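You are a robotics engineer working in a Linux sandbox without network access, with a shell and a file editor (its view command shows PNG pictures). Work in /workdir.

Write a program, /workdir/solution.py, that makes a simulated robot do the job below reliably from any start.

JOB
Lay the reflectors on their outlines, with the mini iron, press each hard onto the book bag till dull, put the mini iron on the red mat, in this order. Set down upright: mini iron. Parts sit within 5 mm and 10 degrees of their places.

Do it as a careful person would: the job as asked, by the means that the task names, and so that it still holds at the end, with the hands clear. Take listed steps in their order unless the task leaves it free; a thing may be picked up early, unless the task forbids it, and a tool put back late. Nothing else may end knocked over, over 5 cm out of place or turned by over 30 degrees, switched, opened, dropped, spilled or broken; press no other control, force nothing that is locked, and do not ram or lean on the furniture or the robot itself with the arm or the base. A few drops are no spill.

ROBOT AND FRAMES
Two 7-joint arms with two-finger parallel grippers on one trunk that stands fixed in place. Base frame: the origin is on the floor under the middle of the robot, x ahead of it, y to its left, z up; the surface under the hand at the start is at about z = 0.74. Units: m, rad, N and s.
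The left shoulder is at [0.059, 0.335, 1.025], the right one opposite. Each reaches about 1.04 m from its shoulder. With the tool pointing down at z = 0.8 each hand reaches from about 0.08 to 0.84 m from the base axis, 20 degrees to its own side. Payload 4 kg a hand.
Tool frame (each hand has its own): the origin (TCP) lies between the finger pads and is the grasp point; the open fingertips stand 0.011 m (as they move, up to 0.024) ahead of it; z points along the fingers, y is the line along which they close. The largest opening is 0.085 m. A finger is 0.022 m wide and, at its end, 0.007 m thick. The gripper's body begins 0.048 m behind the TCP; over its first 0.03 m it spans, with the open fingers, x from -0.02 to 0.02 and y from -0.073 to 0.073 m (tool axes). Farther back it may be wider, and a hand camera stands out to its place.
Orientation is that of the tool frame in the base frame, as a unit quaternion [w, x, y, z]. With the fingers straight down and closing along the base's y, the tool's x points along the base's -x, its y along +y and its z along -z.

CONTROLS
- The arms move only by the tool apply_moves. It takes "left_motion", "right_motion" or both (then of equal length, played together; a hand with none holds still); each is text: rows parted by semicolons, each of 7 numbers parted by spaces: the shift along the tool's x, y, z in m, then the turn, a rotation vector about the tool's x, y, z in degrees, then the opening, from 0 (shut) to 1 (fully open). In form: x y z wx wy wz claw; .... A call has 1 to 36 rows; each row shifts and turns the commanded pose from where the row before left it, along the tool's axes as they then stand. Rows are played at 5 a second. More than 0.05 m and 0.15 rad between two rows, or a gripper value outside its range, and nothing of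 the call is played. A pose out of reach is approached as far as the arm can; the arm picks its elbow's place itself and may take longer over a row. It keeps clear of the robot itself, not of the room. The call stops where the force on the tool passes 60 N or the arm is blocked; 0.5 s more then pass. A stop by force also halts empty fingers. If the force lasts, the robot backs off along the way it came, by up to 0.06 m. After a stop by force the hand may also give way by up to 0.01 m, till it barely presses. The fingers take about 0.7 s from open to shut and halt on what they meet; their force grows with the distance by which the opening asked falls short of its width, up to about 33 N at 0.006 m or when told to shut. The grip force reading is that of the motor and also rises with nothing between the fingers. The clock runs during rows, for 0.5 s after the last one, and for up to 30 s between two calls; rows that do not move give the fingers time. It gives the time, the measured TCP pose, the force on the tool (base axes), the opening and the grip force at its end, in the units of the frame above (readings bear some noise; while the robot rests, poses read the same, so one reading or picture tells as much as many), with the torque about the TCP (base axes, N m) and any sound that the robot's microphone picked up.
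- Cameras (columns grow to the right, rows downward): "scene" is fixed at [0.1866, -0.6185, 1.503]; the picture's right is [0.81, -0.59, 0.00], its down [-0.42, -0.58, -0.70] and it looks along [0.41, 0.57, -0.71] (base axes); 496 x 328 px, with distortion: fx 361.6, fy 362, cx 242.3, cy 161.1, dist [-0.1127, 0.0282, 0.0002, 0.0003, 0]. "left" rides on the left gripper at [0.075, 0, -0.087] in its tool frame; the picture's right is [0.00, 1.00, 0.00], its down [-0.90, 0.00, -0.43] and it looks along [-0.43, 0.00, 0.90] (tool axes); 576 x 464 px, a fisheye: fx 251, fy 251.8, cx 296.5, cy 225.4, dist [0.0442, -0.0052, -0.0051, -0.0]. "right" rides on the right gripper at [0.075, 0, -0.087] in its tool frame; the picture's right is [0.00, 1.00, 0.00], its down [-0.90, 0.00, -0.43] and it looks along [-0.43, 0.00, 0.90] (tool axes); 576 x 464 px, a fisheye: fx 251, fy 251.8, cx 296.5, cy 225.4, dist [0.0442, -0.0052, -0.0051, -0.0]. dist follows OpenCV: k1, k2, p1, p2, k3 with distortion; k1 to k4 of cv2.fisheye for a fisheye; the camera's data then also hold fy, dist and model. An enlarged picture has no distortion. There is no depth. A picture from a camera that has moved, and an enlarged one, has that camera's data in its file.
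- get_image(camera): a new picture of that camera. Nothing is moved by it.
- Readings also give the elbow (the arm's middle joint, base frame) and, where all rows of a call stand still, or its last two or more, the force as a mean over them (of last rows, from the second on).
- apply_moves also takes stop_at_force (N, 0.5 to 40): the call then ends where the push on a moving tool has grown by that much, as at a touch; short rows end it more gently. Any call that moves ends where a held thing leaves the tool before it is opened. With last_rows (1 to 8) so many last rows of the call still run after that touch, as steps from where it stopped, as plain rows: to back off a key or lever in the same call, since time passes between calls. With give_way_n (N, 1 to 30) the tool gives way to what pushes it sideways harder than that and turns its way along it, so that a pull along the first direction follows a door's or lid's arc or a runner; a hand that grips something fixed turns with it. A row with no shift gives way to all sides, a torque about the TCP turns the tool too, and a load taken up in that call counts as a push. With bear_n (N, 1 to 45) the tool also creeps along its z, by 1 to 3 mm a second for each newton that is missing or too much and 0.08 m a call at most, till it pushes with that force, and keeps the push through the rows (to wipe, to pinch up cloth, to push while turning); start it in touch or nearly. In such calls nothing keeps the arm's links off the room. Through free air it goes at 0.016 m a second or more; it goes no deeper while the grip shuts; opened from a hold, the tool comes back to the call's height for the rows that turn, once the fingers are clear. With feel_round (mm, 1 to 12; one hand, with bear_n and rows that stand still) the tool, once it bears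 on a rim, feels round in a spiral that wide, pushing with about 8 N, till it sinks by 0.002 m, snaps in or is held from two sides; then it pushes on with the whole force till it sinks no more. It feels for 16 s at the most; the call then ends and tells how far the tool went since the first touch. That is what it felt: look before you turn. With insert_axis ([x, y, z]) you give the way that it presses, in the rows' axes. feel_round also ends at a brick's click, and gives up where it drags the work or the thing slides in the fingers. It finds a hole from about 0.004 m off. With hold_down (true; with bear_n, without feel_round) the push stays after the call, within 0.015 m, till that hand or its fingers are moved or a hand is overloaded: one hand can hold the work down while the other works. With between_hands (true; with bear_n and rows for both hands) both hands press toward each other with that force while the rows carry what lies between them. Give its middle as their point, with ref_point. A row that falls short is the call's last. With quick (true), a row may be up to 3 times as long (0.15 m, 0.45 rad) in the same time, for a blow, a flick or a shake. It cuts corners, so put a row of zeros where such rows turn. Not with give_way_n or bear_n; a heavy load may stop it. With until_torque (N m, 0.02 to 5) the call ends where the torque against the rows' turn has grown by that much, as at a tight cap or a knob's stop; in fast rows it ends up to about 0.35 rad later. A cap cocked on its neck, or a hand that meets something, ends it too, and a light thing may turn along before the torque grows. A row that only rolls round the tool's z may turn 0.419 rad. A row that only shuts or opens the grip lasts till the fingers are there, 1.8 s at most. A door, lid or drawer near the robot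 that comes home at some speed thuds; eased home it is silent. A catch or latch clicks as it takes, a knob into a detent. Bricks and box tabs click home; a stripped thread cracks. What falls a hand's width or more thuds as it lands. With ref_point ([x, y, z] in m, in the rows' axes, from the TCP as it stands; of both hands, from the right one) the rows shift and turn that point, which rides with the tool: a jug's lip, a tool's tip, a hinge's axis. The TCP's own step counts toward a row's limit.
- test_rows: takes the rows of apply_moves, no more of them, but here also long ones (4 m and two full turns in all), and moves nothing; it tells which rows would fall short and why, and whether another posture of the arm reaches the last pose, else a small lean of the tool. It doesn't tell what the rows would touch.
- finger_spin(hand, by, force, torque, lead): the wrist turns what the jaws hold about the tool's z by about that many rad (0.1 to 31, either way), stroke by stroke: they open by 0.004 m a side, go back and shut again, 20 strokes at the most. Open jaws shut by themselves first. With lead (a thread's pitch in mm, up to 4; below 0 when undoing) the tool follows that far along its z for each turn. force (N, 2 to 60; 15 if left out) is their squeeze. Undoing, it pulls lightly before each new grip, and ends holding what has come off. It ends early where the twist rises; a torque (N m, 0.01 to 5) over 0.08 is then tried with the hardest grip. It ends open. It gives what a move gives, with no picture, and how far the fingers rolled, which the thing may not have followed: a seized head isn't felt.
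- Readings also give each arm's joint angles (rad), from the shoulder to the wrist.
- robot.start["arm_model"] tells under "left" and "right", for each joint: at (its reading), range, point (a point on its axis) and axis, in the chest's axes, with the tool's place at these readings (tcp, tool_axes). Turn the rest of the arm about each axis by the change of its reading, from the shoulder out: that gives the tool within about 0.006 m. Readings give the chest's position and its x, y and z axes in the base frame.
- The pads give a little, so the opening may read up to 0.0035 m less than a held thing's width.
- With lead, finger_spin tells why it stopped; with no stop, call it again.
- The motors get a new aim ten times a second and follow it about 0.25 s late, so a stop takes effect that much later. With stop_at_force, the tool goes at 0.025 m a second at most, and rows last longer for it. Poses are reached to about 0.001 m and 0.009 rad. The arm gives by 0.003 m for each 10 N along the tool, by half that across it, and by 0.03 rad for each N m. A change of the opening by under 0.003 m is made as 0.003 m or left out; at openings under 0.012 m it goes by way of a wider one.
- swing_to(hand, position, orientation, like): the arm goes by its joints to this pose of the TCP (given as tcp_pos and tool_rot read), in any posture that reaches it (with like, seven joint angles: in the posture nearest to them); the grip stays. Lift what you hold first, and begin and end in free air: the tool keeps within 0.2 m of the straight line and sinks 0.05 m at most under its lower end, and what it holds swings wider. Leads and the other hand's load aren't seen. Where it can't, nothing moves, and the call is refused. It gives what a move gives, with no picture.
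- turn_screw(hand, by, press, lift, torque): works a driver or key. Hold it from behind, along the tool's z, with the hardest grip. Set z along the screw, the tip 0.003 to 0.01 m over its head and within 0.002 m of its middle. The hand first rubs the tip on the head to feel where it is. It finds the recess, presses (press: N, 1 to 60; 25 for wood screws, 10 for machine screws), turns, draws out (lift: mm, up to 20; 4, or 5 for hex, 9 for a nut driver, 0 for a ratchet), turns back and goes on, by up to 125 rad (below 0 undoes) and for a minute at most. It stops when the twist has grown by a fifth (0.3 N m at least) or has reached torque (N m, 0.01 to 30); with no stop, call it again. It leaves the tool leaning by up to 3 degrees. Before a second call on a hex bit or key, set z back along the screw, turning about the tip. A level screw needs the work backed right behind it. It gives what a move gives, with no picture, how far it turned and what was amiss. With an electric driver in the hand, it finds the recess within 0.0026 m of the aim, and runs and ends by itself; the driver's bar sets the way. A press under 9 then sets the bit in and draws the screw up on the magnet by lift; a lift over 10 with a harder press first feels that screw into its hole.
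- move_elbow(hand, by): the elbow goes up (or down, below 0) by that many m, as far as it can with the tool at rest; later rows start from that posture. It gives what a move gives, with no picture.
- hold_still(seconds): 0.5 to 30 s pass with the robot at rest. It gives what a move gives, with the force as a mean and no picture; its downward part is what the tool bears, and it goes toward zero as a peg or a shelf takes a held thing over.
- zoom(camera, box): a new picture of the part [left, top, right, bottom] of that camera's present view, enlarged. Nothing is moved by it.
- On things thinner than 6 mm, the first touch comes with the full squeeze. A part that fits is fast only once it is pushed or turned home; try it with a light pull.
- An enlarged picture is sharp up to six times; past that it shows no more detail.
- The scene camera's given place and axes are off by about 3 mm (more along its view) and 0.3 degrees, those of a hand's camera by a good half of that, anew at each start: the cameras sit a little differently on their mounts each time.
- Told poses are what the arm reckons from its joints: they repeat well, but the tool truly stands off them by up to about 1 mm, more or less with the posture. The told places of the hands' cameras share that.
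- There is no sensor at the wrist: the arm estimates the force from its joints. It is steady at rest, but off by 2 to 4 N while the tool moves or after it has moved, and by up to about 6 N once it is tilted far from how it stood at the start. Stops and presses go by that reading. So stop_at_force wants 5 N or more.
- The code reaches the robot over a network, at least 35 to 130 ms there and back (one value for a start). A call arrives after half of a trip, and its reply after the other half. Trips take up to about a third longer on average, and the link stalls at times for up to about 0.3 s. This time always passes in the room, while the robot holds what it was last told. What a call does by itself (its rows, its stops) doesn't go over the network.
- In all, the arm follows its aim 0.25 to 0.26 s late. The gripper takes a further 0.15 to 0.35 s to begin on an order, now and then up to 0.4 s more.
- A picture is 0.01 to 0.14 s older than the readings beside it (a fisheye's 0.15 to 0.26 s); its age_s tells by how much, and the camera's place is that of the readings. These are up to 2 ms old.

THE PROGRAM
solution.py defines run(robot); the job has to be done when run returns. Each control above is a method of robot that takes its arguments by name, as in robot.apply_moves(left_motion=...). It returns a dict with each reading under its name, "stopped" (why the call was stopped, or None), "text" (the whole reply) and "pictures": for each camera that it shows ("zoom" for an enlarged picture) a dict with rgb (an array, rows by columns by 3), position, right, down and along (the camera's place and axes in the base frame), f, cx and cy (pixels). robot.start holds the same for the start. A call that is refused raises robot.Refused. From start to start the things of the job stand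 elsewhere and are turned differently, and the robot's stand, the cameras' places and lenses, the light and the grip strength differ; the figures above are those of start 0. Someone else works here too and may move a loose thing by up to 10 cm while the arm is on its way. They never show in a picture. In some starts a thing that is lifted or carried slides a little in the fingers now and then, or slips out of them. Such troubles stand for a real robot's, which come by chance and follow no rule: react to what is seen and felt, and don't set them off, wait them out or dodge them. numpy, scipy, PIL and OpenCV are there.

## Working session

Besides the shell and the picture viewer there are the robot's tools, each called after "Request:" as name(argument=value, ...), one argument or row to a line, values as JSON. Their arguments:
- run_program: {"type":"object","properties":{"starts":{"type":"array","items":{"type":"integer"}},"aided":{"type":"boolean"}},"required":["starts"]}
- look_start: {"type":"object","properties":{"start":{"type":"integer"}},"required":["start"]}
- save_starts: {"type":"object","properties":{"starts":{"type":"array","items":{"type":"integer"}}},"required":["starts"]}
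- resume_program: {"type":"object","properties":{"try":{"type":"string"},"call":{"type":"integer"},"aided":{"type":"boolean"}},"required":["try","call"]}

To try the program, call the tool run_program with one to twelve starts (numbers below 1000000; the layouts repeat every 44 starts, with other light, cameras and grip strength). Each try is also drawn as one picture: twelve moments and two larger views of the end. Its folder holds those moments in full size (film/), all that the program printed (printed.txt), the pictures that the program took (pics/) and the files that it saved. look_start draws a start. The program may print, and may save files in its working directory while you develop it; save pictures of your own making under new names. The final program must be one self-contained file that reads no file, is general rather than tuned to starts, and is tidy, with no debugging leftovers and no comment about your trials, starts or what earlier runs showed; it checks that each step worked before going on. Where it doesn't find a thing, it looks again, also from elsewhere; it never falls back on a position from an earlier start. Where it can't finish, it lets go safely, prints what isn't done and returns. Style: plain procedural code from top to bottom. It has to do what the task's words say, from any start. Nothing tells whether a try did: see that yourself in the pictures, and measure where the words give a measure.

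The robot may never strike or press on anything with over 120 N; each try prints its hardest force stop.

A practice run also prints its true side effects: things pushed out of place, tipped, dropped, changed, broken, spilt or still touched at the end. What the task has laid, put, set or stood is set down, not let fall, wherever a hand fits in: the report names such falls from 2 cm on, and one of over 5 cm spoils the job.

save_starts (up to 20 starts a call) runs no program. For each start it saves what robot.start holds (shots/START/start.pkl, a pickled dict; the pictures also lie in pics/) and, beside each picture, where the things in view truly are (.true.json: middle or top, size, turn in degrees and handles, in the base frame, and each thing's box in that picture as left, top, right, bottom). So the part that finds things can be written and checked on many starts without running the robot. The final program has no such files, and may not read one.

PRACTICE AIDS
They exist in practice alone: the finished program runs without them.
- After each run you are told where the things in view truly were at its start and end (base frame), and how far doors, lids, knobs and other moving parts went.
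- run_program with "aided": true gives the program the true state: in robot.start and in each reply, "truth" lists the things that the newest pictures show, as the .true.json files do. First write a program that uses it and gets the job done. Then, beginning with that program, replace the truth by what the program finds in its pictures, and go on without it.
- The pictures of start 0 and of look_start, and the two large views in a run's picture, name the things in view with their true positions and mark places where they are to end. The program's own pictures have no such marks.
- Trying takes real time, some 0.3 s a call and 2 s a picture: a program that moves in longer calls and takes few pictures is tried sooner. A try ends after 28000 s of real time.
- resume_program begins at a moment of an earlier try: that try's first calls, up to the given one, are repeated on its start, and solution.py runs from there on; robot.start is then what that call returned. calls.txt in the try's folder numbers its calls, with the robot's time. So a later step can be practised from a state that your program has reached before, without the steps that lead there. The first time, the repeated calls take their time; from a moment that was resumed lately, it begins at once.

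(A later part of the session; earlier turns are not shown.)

```bash
cd /workdir; ls; ls dev; wc -l dev/*.py; cat dev/core.py
```

```text
dev
pics
runs
shots
solution.py
start0
a.png
core.py
ds.py
e1.py
lib0.py
lib1.py
lib2.py
m_left_0.png
m_left_1.png
m_left_2.png
m_right_0.png
m_right_1.png
m_right_2.png
m_scene_0.png
m_scene_1.png
m_scene_2.png
mont.py
summ.py
t1.py
t2.py
t3.py
t4.py
t5.py
t6.py
vis0.py
vis1.py
  392 dev/core.py
   15 dev/ds.py
   27 dev/e1.py
   41 dev/lib0.py
   49 dev/lib1.py
   41 dev/lib2.py
   13 dev/mont.py
   19 dev/summ.py
   28 dev/t1.py
   18 dev/t2.py
   19 dev/t3.py
   13 dev/t4.py
   44 dev/t5.py
   11 dev/t6.py
   28 dev/vis0.py
  219 dev/vis1.py
  977 total
"""Lay the reflectors on the book bag's outlines, iron them on, and put the iron on the red mat.

Lengths are in metres and angles in degrees. A hand's attitude is its heading (the direction of the
camera side of the gripper) and its lean (how far the fingers point that way from straight down).
"""

import cv2
import numpy as np
from scipy.spatial.transform import Rotation

UP = np.array([0.0, 0.0, 1.0])
TABLE = 0.74
OPEN = 0.085
SHOULDER = {"left": np.array([0.06, 0.332, 1.025]), "right": np.array([0.06, -0.332, 1.025])}
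REST = {"left": np.array([0.42, 0.38, 0.98]), "right": np.array([0.42, -0.38, 0.98])}
OTHER = {"left": "right", "right": "left"}

# Shapes seen from above, counter-clockwise. The iron's origin lies under the middle of its handle.
SHAPES = {
    "chevron": [(0.0205, 0), (-0.0005, 0.028), (-0.0205, 0.028), (0.0005, 0), (-0.0205, -0.028), (-0.0005, -0.028)],
    "dot": [(0.019 * np.cos(a), 0.019 * np.sin(a)) for a in np.radians(np.arange(0, 360, 9))],
    "bar": [(0.04, 0.016), (-0.04, 0.016), (-0.04, -0.016), (0.04, -0.016)],
    "iron": [(0.0805, 0), (0.0565, 0.0186), (0.0365, 0.0273), (0.0165, 0.032), (-0.008, 0.0337), (-0.041, 0.0315),
             (-0.041, -0.0315), (-0.008, -0.0337), (0.0165, -0.032), (0.0365, -0.0273), (0.0565, -0.0186)],
    "mat": [(0.09, 0.06), (-0.09, 0.06), (-0.09, -0.06), (0.09, -0.06)],
}
KINDS = ["chevron", "dot", "bar"]
PERIOD = {"chevron": 360, "dot": 1, "bar": 180}  # turn after which a reflector looks the same
WIDTH = {"chevron": 0.056, "dot": 0.038, "bar": 0.032, "iron": 0.0275}  # between the fingers
THICK = 0.0024  # of a reflector
LINE = 0.00265  # from a reflector's edge to the outer edge of its outline
BODY, HANDLE = 0.0315, 0.076  # tops of the iron's body and handle over its sole
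CARRY = 0.047  # an iron that slides down in the fingers still clears the reflectors

now = {}  # the latest readings
cameras = {}  # per camera: colour gains, and the mount of a hand's camera
bag = {}  # its place and angle, and its outlines
spare = []  # reflectors seen that are not yet in an outline
iron = {}  # where it was last seen, and how it is held
mat = {}


# ---------------------------------------------------------------- geometry

def unit(angle):
    return np.array([np.cos(np.radians(angle)), np.sin(np.radians(angle)), 0.0])


def wrap(angle, period=360):
    return (angle + period / 2) % period - period / 2


def turned(points, angle):
    c, s, _ = unit(angle)
    return np.asarray(points) @ np.array([[c, s], [-s, c]])


def apart(a, b):
    return np.linalg.norm(a[:2] - b[:2])


def at_height(point, z):
    return np.array([point[0], point[1], z])


def rim(kind, grow=0.0):
    """Points along a shape's edge, and the outward normals there."""
    corners = np.array(SHAPES[kind])
    points, normals = [], []
    for a, b in zip(corners, np.roll(corners, -1, 0)):
        length = np.linalg.norm(b - a)
        along = (b - a) / length
        normal = np.array([along[1], -along[0]])
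        n = max(1, int(length / 0.003) - 1)
        for s in length / 2 + 0.003 * (np.arange(n) - (n - 1) / 2):
            points.append(a + s * along + grow * normal)
            normals.append(normal)
    return np.array(points), np.array(normals)


def depth_in(kind, points):
    """How far each point lies inside a shape (below 0: outside)."""
    contour = np.float32(SHAPES[kind])
    return np.array([cv2.pointPolygonTest(contour, (float(x), float(y)), True) for x, y in points])


def depth_on(thing, points):
    return depth_in(thing["kind"], turned(points[:, :2] - thing["at"][:2], -thing["angle"]))


def face_points(thing):
    grid = np.mgrid[-0.039:0.04:0.003, -0.027:0.028:0.003].reshape(2, -1).T
    return thing["at"][:2] + turned(grid[depth_in(thing["kind"], grid) > 0.003], thing["angle"])


def place_of(outline):
    """An outline as a thing in the base frame."""
    at = bag["at"] + np.append(turned(outline["offset"], bag["angle"]), 0)
    return {"kind": outline["kind"], "at": at, "angle": bag["angle"] + outline["turn"]}


# ---------------------------------------------------------------- pictures

def project(camera, points):
    d = points - camera["position"]
    x, y, z = d @ camera["right"], d @ camera["down"], d @ camera["along"]
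    k = camera.get("dist")
    if camera.get("model") == "fisheye":
        r = np.hypot(x, y) + 1e-9
        a = np.arctan2(r, z)
        gain = a * (1 + k[0] * a ** 2 + k[1] * a ** 4 + k[2] * a ** 6 + k[3] * a ** 8) / r
    else:
        gain = 1 / np.maximum(z, 1e-3)
        if k is not None:
            r2 = np.minimum((x * x + y * y) * gain ** 2, 2)
            gain = gain * (1 + k[0] * r2 + k[1] * r2 ** 2)
    return camera["cx"] + camera["f"] * x * gain, camera["cy"] + camera.get("fy", camera["f"]) * y * gain


def grey_gains(rgb):
    """Channel gains that take the colour cast out of the lightest things in view."""
    pixels = rgb.reshape(-1, 3)
    light = pixels.min(1)
    grey = np.median(pixels[light >= np.percentile(light, 92)], axis=0)
    return np.float32(grey.mean() / grey)


def top_view(picture, centre, half, res):
    """The level square round centre as seen in the picture: rows along x, columns along y."""
    steps = np.arange(-half, half, res)
    u, v = project(picture, centre + np.stack(np.meshgrid(steps, steps, [0.0], indexing="ij"), -1)[:, :, 0])
    rgb = cv2.remap(picture["rgb"], np.float32(u), np.float32(v), cv2.INTER_LINEAR, borderMode=cv2.BORDER_REPLICATE)
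    rgb = cv2.GaussianBlur(rgb, (0, 0), max(0.5, 0.0003 / res)) + 1
    rows, cols = picture["rgb"].shape[:2]
    seen = np.float32((u > 1) & (u < cols - 2) & (v > 1) & (v < rows - 2))
    return {"rgb": rgb, "white": rgb.min(2), "seen": seen, "corner": centre[:2] - half, "res": res,
            "z": centre[2], "eye": np.array(picture["position"])}


def sample(view, image, points):
    cells = np.float32((points - view["corner"]) / view["res"]).reshape(len(points), -1, 2)
    values = cv2.remap(image, cells[..., 1].copy(), cells[..., 0].copy(), cv2.INTER_LINEAR)
    return values.reshape(points.shape[:-1] + image.shape[2:])


def disc(view, diameter):
    n = 2 * int(round(diameter / view["res"] / 2)) + 1
    return cv2.getStructuringElement(cv2.MORPH_ELLIPSE, (n, n))


def without_lines(view):
    return cv2.morphologyEx(view["white"], cv2.MORPH_OPEN, disc(view, 0.003))


def coloured(rgb, name):
    r, g, b = np.moveaxis(rgb, -1, 0)
    if name == "blue":
        return (b > 1.7 * r) & (b > 1.35 * g) & (b > 25)
    if name == "red":
        return (r > 2 * g) & (r > 2 * b) & (r > 35)
    if name == "teal":
        return (g > 1.25 * r) & (b > 1.15 * r) & (b < 1.25 * g) & (g > 28)
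    return (rgb.max(-1) < 1.3 * rgb.min(-1)) & (g > 40)


def blob(view, colour, least_area):
    """The rectangle round the largest patch of a colour."""
    mask = np.uint8(coloured(view["rgb"], colour) & (view["seen"] > 0))
    mask = cv2.morphologyEx(mask, cv2.MORPH_OPEN, np.ones((3, 3)))
    mask = cv2.morphologyEx(mask, cv2.MORPH_CLOSE, disc(view, 0.008))
    contours = cv2.findContours(mask, cv2.RETR_EXTERNAL, cv2.CHAIN_APPROX_SIMPLE)[0]
    contour = max(contours, key=cv2.contourArea, default=None)
    if contour is None or cv2.contourArea(contour) * view["res"] ** 2 < least_area:
        return None
    middle, size, angle = cv2.minAreaRect(contour[:, :, ::-1].copy())
    return {"at": np.append(view["corner"] + np.array(middle) * view["res"], view["z"]),
            "angle": angle if size[0] > size[1] else angle + 90}


def candidates(view, image, kind, edge):
    """Rough places and angles at which the image darkens outward all along the edge."""
    gx, gy = np.gradient(cv2.GaussianBlur(np.log(image), (0, 0), 0.8))
    size = np.hypot(gx, gy) + 1e-9
    pad = int(0.05 / view["res"])
    maps = []
    for c, s, _ in map(unit, range(0, 360, 15)):
        strength = np.minimum(size / 0.03, 1) * np.maximum(-(gx * c + gy * s) / size, 0) ** 8 * view["seen"]
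        maps.append(np.pad(cv2.dilate(np.float32(strength), np.ones((2, 2))), pad))
    rows, cols = image.shape
    best, best_angle = np.zeros_like(image), np.zeros_like(image)
    for angle in range(0, PERIOD[kind], 6):
        points, normals = turned(edge[0][::2], angle), turned(edge[1][::2], angle)
        ways = np.round(np.degrees(np.arctan2(normals[:, 1], normals[:, 0])) / 15).astype(int) % 24
        cells = np.round(points / view["res"]).astype(int) + pad
        score = sum(maps[way][i:i + rows, j:j + cols] for (i, j), way in zip(cells, ways)) / len(ways)
        best_angle[score > best] = angle
        best = np.maximum(best, score)
    peaks = np.argwhere((best == cv2.dilate(best, disc(view, 0.012))) & (best > 0.45))
    peaks = sorted(peaks, key=lambda p: -best[tuple(p)])[:10]
    return [(np.append(view["corner"] + p * view["res"], view["z"]), float(best_angle[tuple(p)])) for p in peaks]


def fit(view, image, edge, at, angle, reach=0.005, hold_height=0.01, hold_swell=1000):
    """Move an edge onto the nearby places where the image darkens outward.

    Its apparent size gives its height; swell allows for the blur of thin lines. The two holds weigh,
    in edge points, against a change of these.
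    """
    res, xy, scale, swell = view["res"], at[:2].copy(), 1.0, 0.0
    size = np.sqrt((edge[0] ** 2).sum(1).mean())
    gap = max(1, int(round(0.0012 / res)))
    holds = np.array([0.01, 0.01, 0.05, hold_height, hold_swell])
    for span in (reach, 0.7 * reach, 0.002, 0.0015, 0.001):
        normals = turned(edge[1], angle)
        arms = scale * turned(edge[0], angle) + swell * normals
        n = int(span / res) + 1
        offsets = res * (np.arange(2 * n + 1 + gap) - n - gap / 2)
        points = (xy + arms)[:, None] + offsets[None, :, None] * normals[:, None]
        profile = sample(view, image, points)
        drop = profile[:, :-gap] - profile[:, gap:]
        each, k = np.arange(len(arms)), drop.argmax(1)
        seen = sample(view, view["seen"], points).min(1) > 0.99
        found = seen & (drop[each, k] > 0.06 * profile[each, k]) & (k > 0) & (k < 2 * n)
        miss = (k - n) * res
        slopes = np.column_stack([normals, (arms[:, 0] * normals[:, 1] - arms[:, 1] * normals[:, 0]) / size,
                                  (arms * normals).sum(1) / size, np.ones(len(arms))])
        pull = holds * [0, 0, 0, (scale - 1) * size, swell]
        weight = found / (1 + (miss / span) ** 2)
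        for _ in range(5):
            step = np.linalg.solve(slopes.T @ (weight[:, None] * slopes) + np.diag(holds), slopes.T @ (weight * miss) - pull)
            weight = found / (1 + ((miss - slopes @ step) / max(0.0004, span / 5)) ** 2) ** 2
        xy, angle = xy + step[:2], angle + np.degrees(step[2] / size)
        scale, swell = np.clip(scale + step[3] / size, 0.6, 1.6), swell + step[4]
    hits = found & (abs(miss - slopes @ step) < 0.0008)
    return {"at": view["eye"] + (np.append(xy, view["z"]) - view["eye"]) / scale, "angle": angle,
            "hits": hits, "match": hits.mean(), "outside": xy + arms + 0.003 * normals}


# ---------------------------------------------------------------- finding things in a picture

def face_colours(picture, thing):
    view = top_view(picture, thing["at"], 0.05, 0.001)
    return sample(view, view["rgb"], face_points(thing))


def fit_reflector(picture, kind, at, angle, hold_height=0.01, hold_swell=1000, least_match=0.6):
    view = top_view(picture, at, 0.055, 0.0003)
    part = dict(fit(view, without_lines(view), rim(kind), at, angle, 0.006, hold_height, hold_swell), kind=kind)
    if kind == "dot":
        part["angle"] = bag["angle"]
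    real = part["match"] > least_match and abs(part["at"][2] - at[2]) < 0.035
    return part if real and coloured(face_colours(picture, part), "grey").mean() > 0.85 else None


def find_reflectors(picture, kinds, centre, half):
    """The reflectors round centre, other than those that sit in their outlines."""
    view = top_view(picture, centre, half, 0.0015)
    image = without_lines(view)
    fits = [fit_reflector(picture, kind, at, angle) for kind in kinds for at, angle in candidates(view, image, kind, rim(kind))]
    parts = []
    for part in sorted(filter(None, fits), key=lambda p: -p["match"]):
        if all((depth_on(other, face_points(part)) > 0).mean() < 0.6 for other in parts):
            parts.append(part)
    filled = [place_of(o) for o in bag["outlines"] if o["state"] != "open"]
    return [p for p in parts if all(p["kind"] != f["kind"] or apart(p["at"], f["at"]) > 0.012 for f in filled)]


def find_outlines(picture, centre):
    view = top_view(picture, centre, 0.19, 0.001)
    fits, outlines = [], []
    for kind in KINDS:
        for at, angle in candidates(view, view["white"], kind, rim(kind, LINE)):
            close = top_view(picture, at, 0.055, 0.0003)
            fits.append(dict(fit(close, close["white"], rim(kind, LINE), at, angle, 0.003, 1000, 0.01), kind=kind))
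    for outline in sorted(fits, key=lambda o: -o["match"]):
        new = all(apart(outline["at"], other["at"]) > 0.04 for other in outlines)
        if new and outline["match"] > 0.88 and coloured(face_colours(picture, outline), "blue").mean() > 0.9:
            outlines.append(outline)
    return outlines


def learn_bag(picture, near):
    """Note the bag's place and the outlines on it."""
    patch = blob(top_view(picture, near, 0.3, 0.002), "blue", 0.05)
    outlines = find_outlines(picture, patch["at"]) if patch else []
    if not outlines:
        return False
    view = top_view(picture, patch["at"], 0.19, 0.0004)
    heights = [fit(view, view["white"], rim("bar", LINE), o["at"], o["angle"], 0.002, 0.01, 0.01)["at"][2]
               for o in outlines if o["kind"] == "bar"]
    z = np.median(heights) if heights else near[2]
    shrink = (view["eye"][2] - z) / (view["eye"][2] - near[2])
    bag.update(at=view["eye"] + (patch["at"] - view["eye"]) * shrink, angle=patch["angle"], outlines=[])
    for o in outlines:
        bag["outlines"].append({"kind": o["kind"], "offset": turned((o["at"] - patch["at"])[:2] * shrink, -patch["angle"]),
                                "turn": 0 if o["kind"] == "dot" else o["angle"] - patch["angle"],
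                                "state": "open", "tries": 0, "presses": 0})
    return True


def bag_view(picture, centre, half, held=None):
    """A top view of the bag, in which what a held reflector hides counts as unseen."""
    view = top_view(picture, at_height(centre, bag["at"][2]), half, 0.0004)
    if held:
        eye = view["eye"]
        edge = held["at"][:2] + turned(rim(held["kind"], 0.005)[0], held["angle"])
        shade = eye[:2] + (edge - eye[:2]) * (eye[2] - view["z"]) / (eye[2] - held["at"][2])
        cv2.fillPoly(view["seen"], [np.int32((shade - view["corner"])[:, ::-1] / view["res"])], 0)
    return view


def blue_at(view, points):
    return coloured(sample(view, view["rgb"], points), "blue") & (sample(view, view["seen"], points) > 0.99)


def follow_bag(picture, view):
    """Bring the bag's place up to date from the outlines in view. False if they are not found."""
    not_blue = np.minimum(view["rgb"][..., 0] / view["rgb"][..., 2], 0.75)
    image = cv2.morphologyEx(not_blue, cv2.MORPH_CLOSE, disc(view, 0.007))  # joins reflectors to their outlines
    rims = [(o, rim(o["kind"], LINE)) for o in bag["outlines"]]
    edge = (np.vstack([o["offset"] + turned(r[0], o["turn"]) for o, r in rims]),
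            np.vstack([turned(r[1], o["turn"]) for o, r in rims]))
    shifts = sorted(([x, y, 0] for x in (-0.007, 0, 0.007) for y in (-0.007, 0, 0.007)), key=np.linalg.norm)
    guesses = [(bag["at"] + shift, bag["angle"]) for shift in shifts]
    patch = blob(top_view(picture, bag["at"], 0.35, 0.002), "blue", 0.05)
    if patch:
        guesses += [(patch["at"], patch["angle"]), (patch["at"], patch["angle"] + 180)]
    for at, angle in guesses:
        found = fit(view, image, edge, at, angle, 0.006, 0.3, 10)
        on_bag = blue_at(view, found["outside"])
        hits = (found["hits"] & on_bag).sum()
        if hits >= 30 and hits > 0.7 * on_bag.sum() and abs(found["at"][2] - at[2]) < 0.012:
            bag.update(at=found["at"], angle=found["angle"])
            return True
    return False


def judge(picture, outline, tolerance):
    """Note whether an outline is open, holds its reflector ("laid") or holds it dull, if the picture shows that."""
    place = place_of(outline)
    view = top_view(picture, place["at"], 0.055, 0.001)
    if sample(view, view["seen"], face_points(place)).min() < 0.99:
        return None
    part = fit_reflector(picture, place["kind"], place["at"] + THICK * UP, place["angle"], 1000, 1, 0.35)
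    if part is None:
        if coloured(face_colours(picture, place), "blue").mean() > 0.2:
            outline["state"] = "open"
        return None
    outline["miss"] = apart(part["at"], place["at"])
    askew = abs(wrap(part["angle"] - place["angle"], PERIOD[place["kind"]]))
    around = sample(view, view["rgb"], place["at"][:2] + turned(rim(place["kind"], 0.007)[0], place["angle"]))
    cloth = around[coloured(around, "blue")]
    if len(cloth) < 10:
        return None
    outline["shine"] = np.median(face_colours(picture, part).min(1)) / np.median(cloth[:, 2])
    if outline["presses"] and outline["shine"] < 1.0:
        outline["state"] = "dull"
    else:
        outline["state"] = "laid" if outline["miss"] < tolerance and askew < 2000 * tolerance else "open"
    return part


def find_iron(picture, near):
    """The point of the sole under the handle's middle, and the way that the nose points."""
    handle = blob(top_view(picture, near + HANDLE * UP, 0.2, 0.001), "teal", 0.0012)
    if handle is None:
        return None
    view = top_view(picture, at_height(handle["at"], near[2] + BODY), 0.1, 0.0005)
    body = max((fit(view, view["white"], rim("iron"), handle["at"], handle["angle"] + flip, 0.008) for flip in (0, 180)),
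               key=lambda f: f["match"])
    if body["match"] < 0.45 or abs(body["at"][2] - view["z"]) > 0.035:
        return None
    sole = body["at"][2] - BODY
    top = view["eye"] + (handle["at"] - view["eye"]) * (view["eye"][2] - sole - HANDLE) / (view["eye"][2] - handle["at"][2])
    return {"at": at_height(top, sole), "angle": body["angle"]}


def find_mat(picture, near, angle=None):
    """The mat, from its red patch or, where the iron hides part of it, from its last place."""
    guesses = [] if angle is None else [(near, angle)]
    patch = blob(top_view(picture, near, 0.3, 0.002), "red", 0.008)
    if patch:
        guesses.append((patch["at"], patch["angle"]))
    best = None
    for at, way in guesses:
        view = top_view(picture, at, 0.13, 0.0005)
        redness = np.maximum(view["rgb"][..., 0] / view["rgb"][..., 1] - 1, 0.5) * (view["rgb"][..., 0] > 30)
        found = fit(view, np.float32(redness), rim("mat"), at, way, 0.012, 0.3)
        ends = abs(rim("mat")[1][:, 0]) > 0.5
        if found["hits"][ends].mean() > 0.2 and found["hits"][~ends].mean() > 0.2 and (best is None or found["match"] > best["match"]):
            best = found
    return best
```

```bash
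cd /workdir; cat dev/lib2.py; echo -------; cat dev/e1.py; echo ------; cat dev/ds.py; echo -----; cat dev/t5.py
```

```text
import numpy as np, cv2
from scipy.spatial.transform import Rotation
np.set_printoptions(precision=4,suppress=True,linewidth=200)
LOG=open('log.txt','w')
def log(*a): print(*a,file=LOG,flush=True)
UP=np.array([0,0,1.]);FULL=0.085
SHOULDER={'left':np.array([0.06,0.332,1.025]),'right':np.array([0.06,-0.332,1.025])}
now={}
def note(r):
    now.update(r); return r
def unit(a): return np.array([np.cos(np.radians(a)),np.sin(np.radians(a)),0])
def wrap(a,period=360): return (a+period/2)%period-period/2
def axes(a,t):
    t=np.radians(t);x=unit(a)*np.cos(t)+UP*np.sin(t);z=unit(a)*np.sin(t)-UP*np.cos(t)
    return np.column_stack([x,np.cross(z,x),z])
def tip(w): return 0.011+np.sqrt(0.05715**2-(0.0376-(0.085-w)/2)**2)-0.04304
def pose(h):
    w,x,y,z=now[h+'_tool_rot']
    return np.array(now[h+'_tcp_pos'],float),Rotation.from_quat([x,y,z,w]).as_matrix()
def bearing(h,p):
    d=p-SHOULDER[h];return np.degrees(np.arctan2(d[1],d[0]))
def play(robot,h,rows,**kw):
    text=';'.join(' '.join(f'{v:.6f}' for v in r) for r in rows)
    r=note(robot.apply_moves(**{h+'_motion':text},**kw))
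    log(f"  t={r['time']} {h} n{len(rows)} at {np.array(now[h+'_tcp_pos'])} o {now[h+'_opening']} ff {now[h+'_finger_force']} F {now[h+'_force']} {(r['stopped'] or '')[:150]}")
    return r
def move(robot,h,p,a,t,w,still=0,step=0.04,**kw):
    p=np.array(p,float);p0,R=pose(h)
    b0,b1=bearing(h,p0),bearing(h,p)
    a0=b0+wrap(np.degrees(np.arctan2(R[1,0],R[0,0]))-b0);t0=np.degrees(np.arcsin(R[2,0]));a=b1+wrap(a-b1)
    n=max(1,int(np.ceil(max(np.linalg.norm(p-p0)/step,np.hypot(a-a0,t-t0)/7.))))
    rows=[]
    for i in range(1,n+1):
        Rn=axes(a0+(a-a0)*i/n,t0+(t-t0)*i/n)
        rows.append([*(R.T@(p-p0)/n),*Rotation.from_matrix(R.T@Rn).as_rotvec(degrees=True),min(1,w/FULL)]);R=Rn
    rows+=[[0,0,0,0,0,0,min(1,w/FULL)]]*still
    for i in range(0,len(rows),36):
        r=play(robot,h,rows[i:i+36],**kw)
        if r['stopped']: break
    return r['stopped']
def truth(name): return [t for t in now['truth'] if t['name']==name and 'centre' in t]
-------
def run(robot):
    note(robot.start);h='left';a=-90;t=0;w=0.038
    def dot(): return max(truth('reflective dot'),key=lambda t:t['centre'][1])
    move(robot,h,[*dot()['centre'][:2],0.85],a,t,0.06)
    home=np.array(dot()['centre'])
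    def rows(ws,**kw): play(robot,h,[[0,0,0,0,0,0,(w+d)/FULL] for d in ws],**kw)
    for name in ['plain7','plain2','bear6','bear6_2','bear10','two','plain7','bear6','bear6_2','zero']:
        log('=====',name)
        c=np.array(dot()['centre']);c[0]+=0.0015;c[1]+=0.001
        op=0.008 if name.startswith(('plain','zero')) else 0.014
        p=np.array([c[0],c[1],0.765+tip(w+op)])
        move(robot,h,p+0.015*UP,a,t,w+op,still=1)
        move(robot,h,p-0.008*UP,a,t,w+op,step=0.004,stop_at_force=5)
        sq=-0.002 if name.endswith('2') else -0.007
        if name=='zero': sq=-w
        if name.startswith(('plain','zero')): rows([0.004,0.0,max(sq,-0.004),max(sq,-0.007),max(sq,-0.007)])
        elif name=='two':
            move(robot,h,pose(h)[0]+0.003*UP,a,t,w+op);rows([0.004]*2)
            move(robot,h,p-0.008*UP,a,t,w+0.004,step=0.004,stop_at_force=5);rows([0,-0.004,sq,sq])
        else: rows([0.014,0.014,0.010,0.010,0.006,0.006,0.002,0.002,-0.002,sq,sq],bear_n=10 if name=='bear10' else 6)
        q=pose(h)[0];log(dot()['centre'],dot()['tilt'],dot()['foot_top_z'])
        move(robot,h,q+0.012*UP,a,t,w+sq,step=0.003,still=1);log('LIFT',name,dot()['centre'],dot()['tilt'],dot()['foot_top_z'],now[h+'_opening'])
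        move(robot,h,q+0.02*UP+[0.03,0,0],a,t,w+sq);move(robot,h,q+0.012*UP,a,t,w+sq,still=1);log('BACK',name,dot()['centre'],dot()['tilt'],dot()['foot_top_z'],now[h+'_opening'])
        if now[h+'_opening']>w-0.001:
            d=home-np.array(dot()['centre']);d[2]=-0.018
            move(robot,h,pose(h)[0]+d,a,t,w+sq,step=0.004,stop_at_force=5)
        rows([0.012]*3);move(robot,h,pose(h)[0]+0.03*UP,a,t,w+0.012);log('END',np.array(dot()['centre'])-home)
------
import pickle,numpy as np,cv2,glob
def pics(s,run='013'): return pickle.load(open(f'/workdir/runs/{run}_start{s}/pics.pkl','rb'))
STARTS=[2,3,4,5,6,7,9,12,16,20]
def mont(ims,cols,w,out,labels=None):
    ims=[cv2.resize(i,(w,int(round(i.shape[0]*w/i.shape[1]))),interpolation=cv2.INTER_CUBIC if i.shape[1]<w else cv2.INTER_AREA) for i in ims]
    ims=[np.dstack([i]*3) if i.ndim==2 else i for i in ims]
    if labels:
        for i,f in zip(ims,labels): cv2.putText(i,str(f),(3,14),0,0.5,(255,255,0),1)
    rows=[]
    for r in range(0,len(ims),cols):
        g=ims[r:r+cols];h=max(i.shape[0] for i in g)
        row=np.zeros((h,w*cols,3),np.uint8)
        for k,i in enumerate(g): row[:i.shape[0],k*w:k*w+w]=i
        rows.append(row)
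    cv2.imwrite(out,np.vstack(rows)[...,::-1])
-----
from ds import *
import core
from core import *
import time,sys
np.set_printoptions(precision=1,suppress=True,linewidth=220)
def prep(p,s):
    st=pickle.load(open(f'/workdir/shots/{s}/start.pkl','rb'))
    q=dict(p);q['rgb']=p['rgb']*grey_gains(st['pictures'][p['hand']]['rgb'])
    return q
def tr(p,k): return [t for t in p['truth'] if t['name']==k and 'centre' in t]
if __name__=='__main__':
  for s in STARTS:
    P=[prep(p,s) for p in pics(s)];p=P[1];t0=time.time()
    B=np.array(tr(p,'book bag')[0]['centre'])
    ok=learn_bag(p,np.array([*p['tcp'][0][:2],0.765]))
    print(s,ok,len(bag['outlines']),(bag['at']-[*B[:2],0.765])*1000,round(time.time()-t0,1))
    O=sorted(bag['outlines'],key=lambda o:(o['kind'],place_of(o)['at'][1]))
    res={}
    for p in P[2:]:
        if p['tag'] not in('held','check','press','dull'): continue
        tc=p['tcp'][0];t0=time.time()
        if p['tag'] in('held','check'):
            c=tc+(0.03 if p['tag']=='held' else 0.05)*p['tcp'][1][:,0]
            held=None
            if p['tag']=='held':
                t=max(tr(p,'reflective '+p['kind']),key=lambda t:t['centre'][2]);held=fit_reflector(p,p['kind'],np.array(t['centre']),t['yaw']+(90 if p['kind']=='bar' else 0))
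            ok=follow_bag(p,bag_view(p,c,0.1,held))
        else: ok=follow_bag(p,bag_view(p,bag['at'],0.19))
        if p['tag']=='held':
            o=min((o for o in O if o['kind']==p['kind']),key=lambda o:apart(place_of(o)['at'],c))
            res.setdefault('held',[]).append(f"{int(ok)}{(place_of(o)['at']-[*B[:2],0.765]-([-0.067,0,0] if o['kind']=='bar' else [0.013,0,0]))[[0,2]]*1000}")
        elif p['tag']=='check':
            o=min((o for o in O if o['kind']==p['kind']),key=lambda o:apart(place_of(o)['at'],c))
            part=judge(p,o,0.003)
            res.setdefault('check',[]).append(f"{int(ok)}{(part['at']-place_of(o)['at'])[:2]*1000}{o['shine']:.2f}" if part else f'{int(ok)} none')
        elif p['tag']=='press':
            for o in O: o['presses']=1;o['state']='?'
            for o in O: judge(p,o,0.004)
            res.setdefault('press',[]).append(f"{int(ok)}"+''.join(o['state'][0] for o in O))
        else:
            for o in O:
                part=judge(p,o,0.0035)
                res.setdefault('dull',[]).append(f"{int(ok)}{(part['at']-place_of(o)['at'])[:2]*1000}{o['shine']:.2f}" if part else f'{int(ok)} '+o['state'])
    for k in res: print('   ',k,' '.join(res[k]))
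```

```bash
cd /workdir; cat runs/013_start2/solution.py; ls runs | tail -40
```

```text
import numpy as np, cv2, json
from scipy.spatial.transform import Rotation as Rot
np.set_printoptions(precision=4,suppress=True,linewidth=200)
S={};AIM={};LOG=open('log.txt','w')
UP=np.array([0,0,1.])
def log(*a): print(*a,file=LOG,flush=True)
def note(r):
    S.update({k:v for k,v in r.items() if k!='pictures'}); return r
def pose(h):
    q=S[h+'_tool_rot']
    return np.array(S[h+'_tcp_pos'],float),Rot.from_quat([q[1],q[2],q[3],q[0]]).as_matrix()
def unit(a): return np.array([np.cos(np.radians(a)),np.sin(np.radians(a)),0])
def axes(a,t):
    t=np.radians(t);x=unit(a)*np.cos(t)+UP*np.sin(t);z=unit(a)*np.sin(t)-UP*np.cos(t)
    return np.column_stack([x,np.cross(z,x),z])
def tip(w): return 0.011+np.sqrt(0.05715**2-(0.0376-(0.085-w)/2)**2)-0.04304
def txt(rows): return ';'.join(' '.join(f'{v:.6f}' for v in r) for r in rows)
def extra(r): return [l for l in r['text'].split('\n') if not l.startswith(('left','right','chest','time','stopped'))]
def send(robot,h,rows,**kw):
    r=note(robot.apply_moves(**{h+'_motion':txt(rows)},**kw));return r
def move(robot,h,p,a,t,w,still=0,step=0.04,sync=True,**kw):
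    p=np.array(p,float);p0,a0,t0=AIM[h]
    n=max(1,int(np.ceil(max(np.linalg.norm(p-p0)/step,np.hypot(a-a0,t-t0)/7.5))))
    rows=[];Rc=axes(a0,t0)
    for i in range(1,n+1):
        Rn=axes(a0+(a-a0)*i/n,t0+(t-t0)*i/n)
        rows.append([*(Rc.T@(p-p0)/n),*Rot.from_matrix(Rc.T@Rn).as_rotvec(degrees=True),min(1,w/0.085)]);Rc=Rn
    rows+=[[0,0,0,0,0,0,min(1,w/0.085)]]*still
    for i in range(0,len(rows),36):
        r=send(robot,h,rows[i:i+36],**kw)
        if r['stopped']: break
    q,Q=pose(h);AIM[h]=(p,a,t)
    if r['stopped']:
        d=p-p0;s=np.clip((q-p0)@d/max(d@d,1e-12),0,1)
        AIM[h]=(p0+s*d,a0+(a-a0)*s,t0+(t-t0)*s)
    elif sync and np.linalg.norm(q-p)>0.003: AIM[h]=(q,a,t)
    log(f"t={r['time']} {h} got {q} err {(1000*(q-p)).round(1)} rot {Rot.from_matrix(Q@axes(a,t).T).as_rotvec(degrees=True).round(1)} o {S[h+'_opening']} ff {S[h+'_finger_force']} F {S[h+'_force']} q {np.round(S[h+'_joint angles'],1)} {(r['stopped'] or '')[:70]}",extra(r))
    return r
def swing(robot,h,p,a,t,like):
    q=Rot.from_matrix(axes(a,t)).as_quat()
    r=note(robot.swing_to(hand=h,position=[float(v) for v in p],orientation=[float(v) for v in (q[3],q[0],q[1],q[2])],like=like))
    AIM[h]=(np.array(p,float),a,t);log('swing',r['time'],S[h+'_tcp_pos'],S[h+'_joint angles'],r['stopped'],extra(r))
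def resync(h):
    p,R=pose(h);AIM[h]=(p,float(np.round(np.degrees(np.arctan2(R[1,0],R[0,0])))),float(np.round(np.degrees(np.arcsin(R[2,0])))))
def truth(name): return [t for t in S['truth'] if t['name']==name and 'centre' in t]
def show(name): log('   ',name,[(t['centre'],t['yaw'],t['tilt'],t['foot_top_z']) for t in truth(name)])
def zoom(robot,c,box): return note(robot.zoom(camera=c,box=box))
SH={'left':np.array([0.06,0.332,1.025]),'right':np.array([0.06,-0.332,1.025])}
def wrist(h,p,a,t): return np.linalg.norm(p-0.3095*axes(a,t)[:,2]-SH[h])
W={'chevron':0.056,'dot':0.038,'bar':0.032}
PICS=[]
def tcp_for(c,a,t,w,depth):
    R=axes(a,t);h=depth+0.001
    off=0.011 if t==0 else 0.5*min(0.022,h/np.tan(np.radians(t)))-0.5*h*np.tan(np.radians(t))
    corner=c-depth*UP-off*unit(a)
    return corner-tip(w)*R[:,2]+0.011*R[:,0]
def shot(robot,h,box,tag,**kw):
    r=zoom(robot,h,box) if box else note(robot.get_image(camera=h))
    p=dict(r['pictures']['zoom' if box else h]);p.update(tag=tag,hand=h,truth=r['truth'],tcp=pose(h),opening=S[h+'_opening'],**kw);PICS.append(p)
def run(robot):
    import pickle
    try: work(robot)
    finally: pickle.dump(PICS,open('pics.pkl','wb'))
def work(robot):
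    note(robot.start)
    park={'left':[0.42,0.38,0.98],'right':[0.42,-0.38,0.98]}
    b=np.array(truth('book bag')[0]['centre'])
    swing(robot,'right',park['right'],90,0,[-0.5,0.3,-0.4,1.6,0.2,1.2,1.3])
    swing(robot,'left',[0.5,0.3,1.0],-90,0,[-0.3,0.3,-0.4,1.6,0.2,1.2,1.3])
    move(robot,'left',[b[0]-0.04,b[1]+0.3,0.95],-90,0,0.085,still=1);shot(robot,'left',None,'survey')
    move(robot,'left',[b[0]-0.04,b[1]+0.08,0.95],-90,15,0.085,still=1);shot(robot,'left',[150,40,440,330],'bag')
    def free(k):
        b=np.array(truth('book bag')[0]['centre'])
        return [t for t in truth('reflective '+k) if min(np.linalg.norm(np.array(t['centre'][:2])-g) for g in goals(k))>0.006]
    def goals(k):
        B=truth('book bag')[0];b=np.array(B['centre'][:2]);u=unit(B['yaw']+90)[:2];v=unit(B['yaw']+180)[:2]
        return [b+x*u+y*v for x,y in {'chevron':[(0.01,d) for d in(0.055,0,-0.055)],'dot':[(0.01,d) for d in(0.115,-0.115)],'bar':[(-0.07,d) for d in(0.095,0,-0.095)]}[k]]
    seen={}
    def watch(tag):
        for n in('book bag','mini iron','red mat','reflector board','reflective chevron','reflective dot','reflective bar'):
            now=[(t['centre'],t['yaw'],t['tilt']) for t in truth(n)]
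            if n in seen and len(now)==len(seen[n]):
                for x,y in zip(seen[n],now):
                    if np.linalg.norm(np.subtract(x[0],y[0]))>0.003: log('CHANGE',tag,n,x,'->',y)
            if now: seen[n]=now
    watch('start')
    for k in W:
        for gi in range(len(goals(k))):
          for attempt in range(2):
            if not free(k): break
            P=max(free(k),key=lambda t:t['centre'][1]);c=np.array([*P['centre'][:2],P['foot_top_z'][0]])
            w=W[k];g=np.array([*goals(k)[gi],0.765]);best=None;dy=P['yaw']+90;by=truth('book bag')[0]['yaw']+90
            for t in range(0,36,5):
                for h,sg in(('left',-1),('right',1)):
                    if k=='chevron': a0=90*sg+dy;a1=90*sg+by;c1=c+0.01*unit(90+dy);g1=g+0.01*unit(90+by)
                    if k=='dot': a0=a1=90*sg;c1=c;g1=g
                    if k=='bar': a0=(dy+90)%180-90;a1=90*sg+by;c1=c-0.026*unit(a0);g1=g-0.026*unit(a1)
                    p0=tcp_for(c1,a0,t,w,0.003);p1=tcp_for(g1,a1,t,w,0.003)
                    if best is None and max(wrist(h,p0+0.05*UP,a0,t),wrist(h,p1+0.04*UP,a1,t))<0.718: best=(h,a0,a1,t,p0,p1)
            h,a0,a1,t,p0,p1=best;log('=====',k,best)
            o='right' if h=='left' else 'left'
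            if np.linalg.norm(AIM[o][0]-park[o])>0.01: move(robot,o,park[o],AIM[o][1],0,0.085)
            move(robot,h,p0+0.11*UP-0.05*unit(a0),a0,t,0.085,still=1);shot(robot,h,[166,40,426,300],'over',kind=k);watch('over')
            move(robot,h,p0+0.028*UP,a0,t,w+0.014,still=1);shot(robot,h,[206,150,386,330],'hover',kind=k);watch('hover')
            if min(np.linalg.norm(np.array(x['centre'][:2])-c[:2]) for x in truth('reflective '+k))>0.004: continue
            move(robot,h,p0,a0,t,w+0.014,step=0.004,stop_at_force=5)
            send(robot,h,[[0,0,0,0,0,0,(w+d)/0.085] for d in (0.008,0.004,0.0,-0.004,-0.008,-0.008)]);watch('grip')
            move(robot,h,p0+0.035*UP,a0,t,0,step=0.015);seen.pop('reflective '+k)
            move(robot,h,p1+0.02*UP-0.03*unit(a1),a1,t,0,still=1);shot(robot,h,[196,130,396,330],'held',kind=k);show('reflective '+k)
            if S[h+'_opening']<0.02: log('LOST');move(robot,h,AIM[h][0]+0.05*UP,AIM[h][1],t,0.085);continue
            move(robot,h,p1+0.012*UP,a1,t,0)
            move(robot,h,p1-0.005*UP,a1,t,0,step=0.004,stop_at_force=5);show('reflective '+k)
            if gi==0: shot(robot,h,[196,150,396,350],'down',kind=k)
            move(robot,h,AIM[h][0],a1,t,w+0.012,still=2)
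            move(robot,h,p1+0.03*UP,a1,t,w+0.012)
            move(robot,h,p1+0.09*UP-0.05*unit(a1),a1,t,0.085,still=1);shot(robot,h,[186,50,406,270],'check',kind=k);seen.pop('reflective '+k,0);watch('check')
            d=min((np.array(x['centre'])-g for x in truth('reflective '+k)),key=np.linalg.norm);log('OFF',k,h,t,d*1000)
            break
    move(robot,'left',park['left'],-90,0,0.085)
    h='right';t=15
    def at(xy,z,a):
        R=axes(a,t);return np.array([*xy,z+0.0315])-tip(0.0275)*R[:,2]+0.011*R[:,0]
    for i in range(3):
        I=truth('mini iron')[0];a=I['yaw'];p=at(I['handles'][0][:2],I['foot_top_z'][0],a)
        move(robot,h,p+0.17*UP-0.04*unit(a),a,t,0.085,still=1);shot(robot,h,[146,30,446,330],'iron over');watch('iron over')
        move(robot,h,p+0.07*UP,a,t,0.06,still=1);shot(robot,h,[176,100,416,340],'iron hover');watch('iron hover')
        if np.linalg.norm(np.subtract(I['centre'],truth('mini iron')[0]['centre']))<0.003: break
    move(robot,h,p+0.01*UP,a,t,0.05,step=0.02)
    move(robot,h,p-0.01*UP,a,t,0.04,step=0.004,stop_at_force=5)
    move(robot,h,AIM[h][0]+0.0005*UP,a,t,0,still=3)
    move(robot,h,p+0.035*UP,a,t,0,step=0.02,still=1);show('mini iron');shot(robot,h,None,'iron held')
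    seen.pop('mini iron')
    for k in('dot','bar','chevron'):
        for g in goals(k):
            best=min((a for a in ([90] if k=='bar' else range(0,91,15))),key=lambda a:max(0.70,wrist(h,at(g,0.79,a),a,t)))
            q=at(g,0.7674,best);a=best
            move(robot,h,q+0.02*UP,a,t,0,still=1);log('IRON',g,a,truth('mini iron')[0]['centre'],truth('mini iron')[0]['yaw'],truth('mini iron')[0]['tilt'])
            shot(robot,h,None,'press',kind=k)
            if S[h+'_opening']<0.02: log('LOST IRON');return
            move(robot,h,q-0.01*UP,a,t,0,step=0.004,stop_at_force=6)
            send(robot,h,[[0]*7]*34,bear_n=28,insert_axis=[float(v) for v in axes(a,t).T@-UP]);log('bear',S[h+'_tcp_pos'],S[h+'_force'],S['stopped'])
            AIM[h]=(AIM[h][0]-0.0003*28*UP,a,t)
            move(robot,h,q+0.025*UP,a,t,0,step=0.02);seen.pop('mini iron',0);watch('press')
    a=0;m=truth('red mat')[0]['centre'];p=at([m[0]-0.016,m[1]],0.754,a)
    move(robot,h,p+0.04*UP,a,t,0,still=1)
    move(robot,'left',[b[0]-0.04,b[1]+0.16,0.95],-90,15,0.085,still=1);shot(robot,'left',[150,20,440,310],'dull')
    move(robot,h,p-0.01*UP,a,t,0,step=0.004,stop_at_force=7)
    move(robot,h,AIM[h][0],a,t,0.06,still=2)
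    move(robot,h,p+0.1*UP,a,t,0.06)
002_start1
005_start8
006_start1
007_start1
008_start1
009_start1
010_start0
010_start17
011_start17
012_start17
013_start12
013_start16
013_start2
013_start20
013_start3
013_start4
013_start5
013_start6
013_start7
013_start9
014_start17
```

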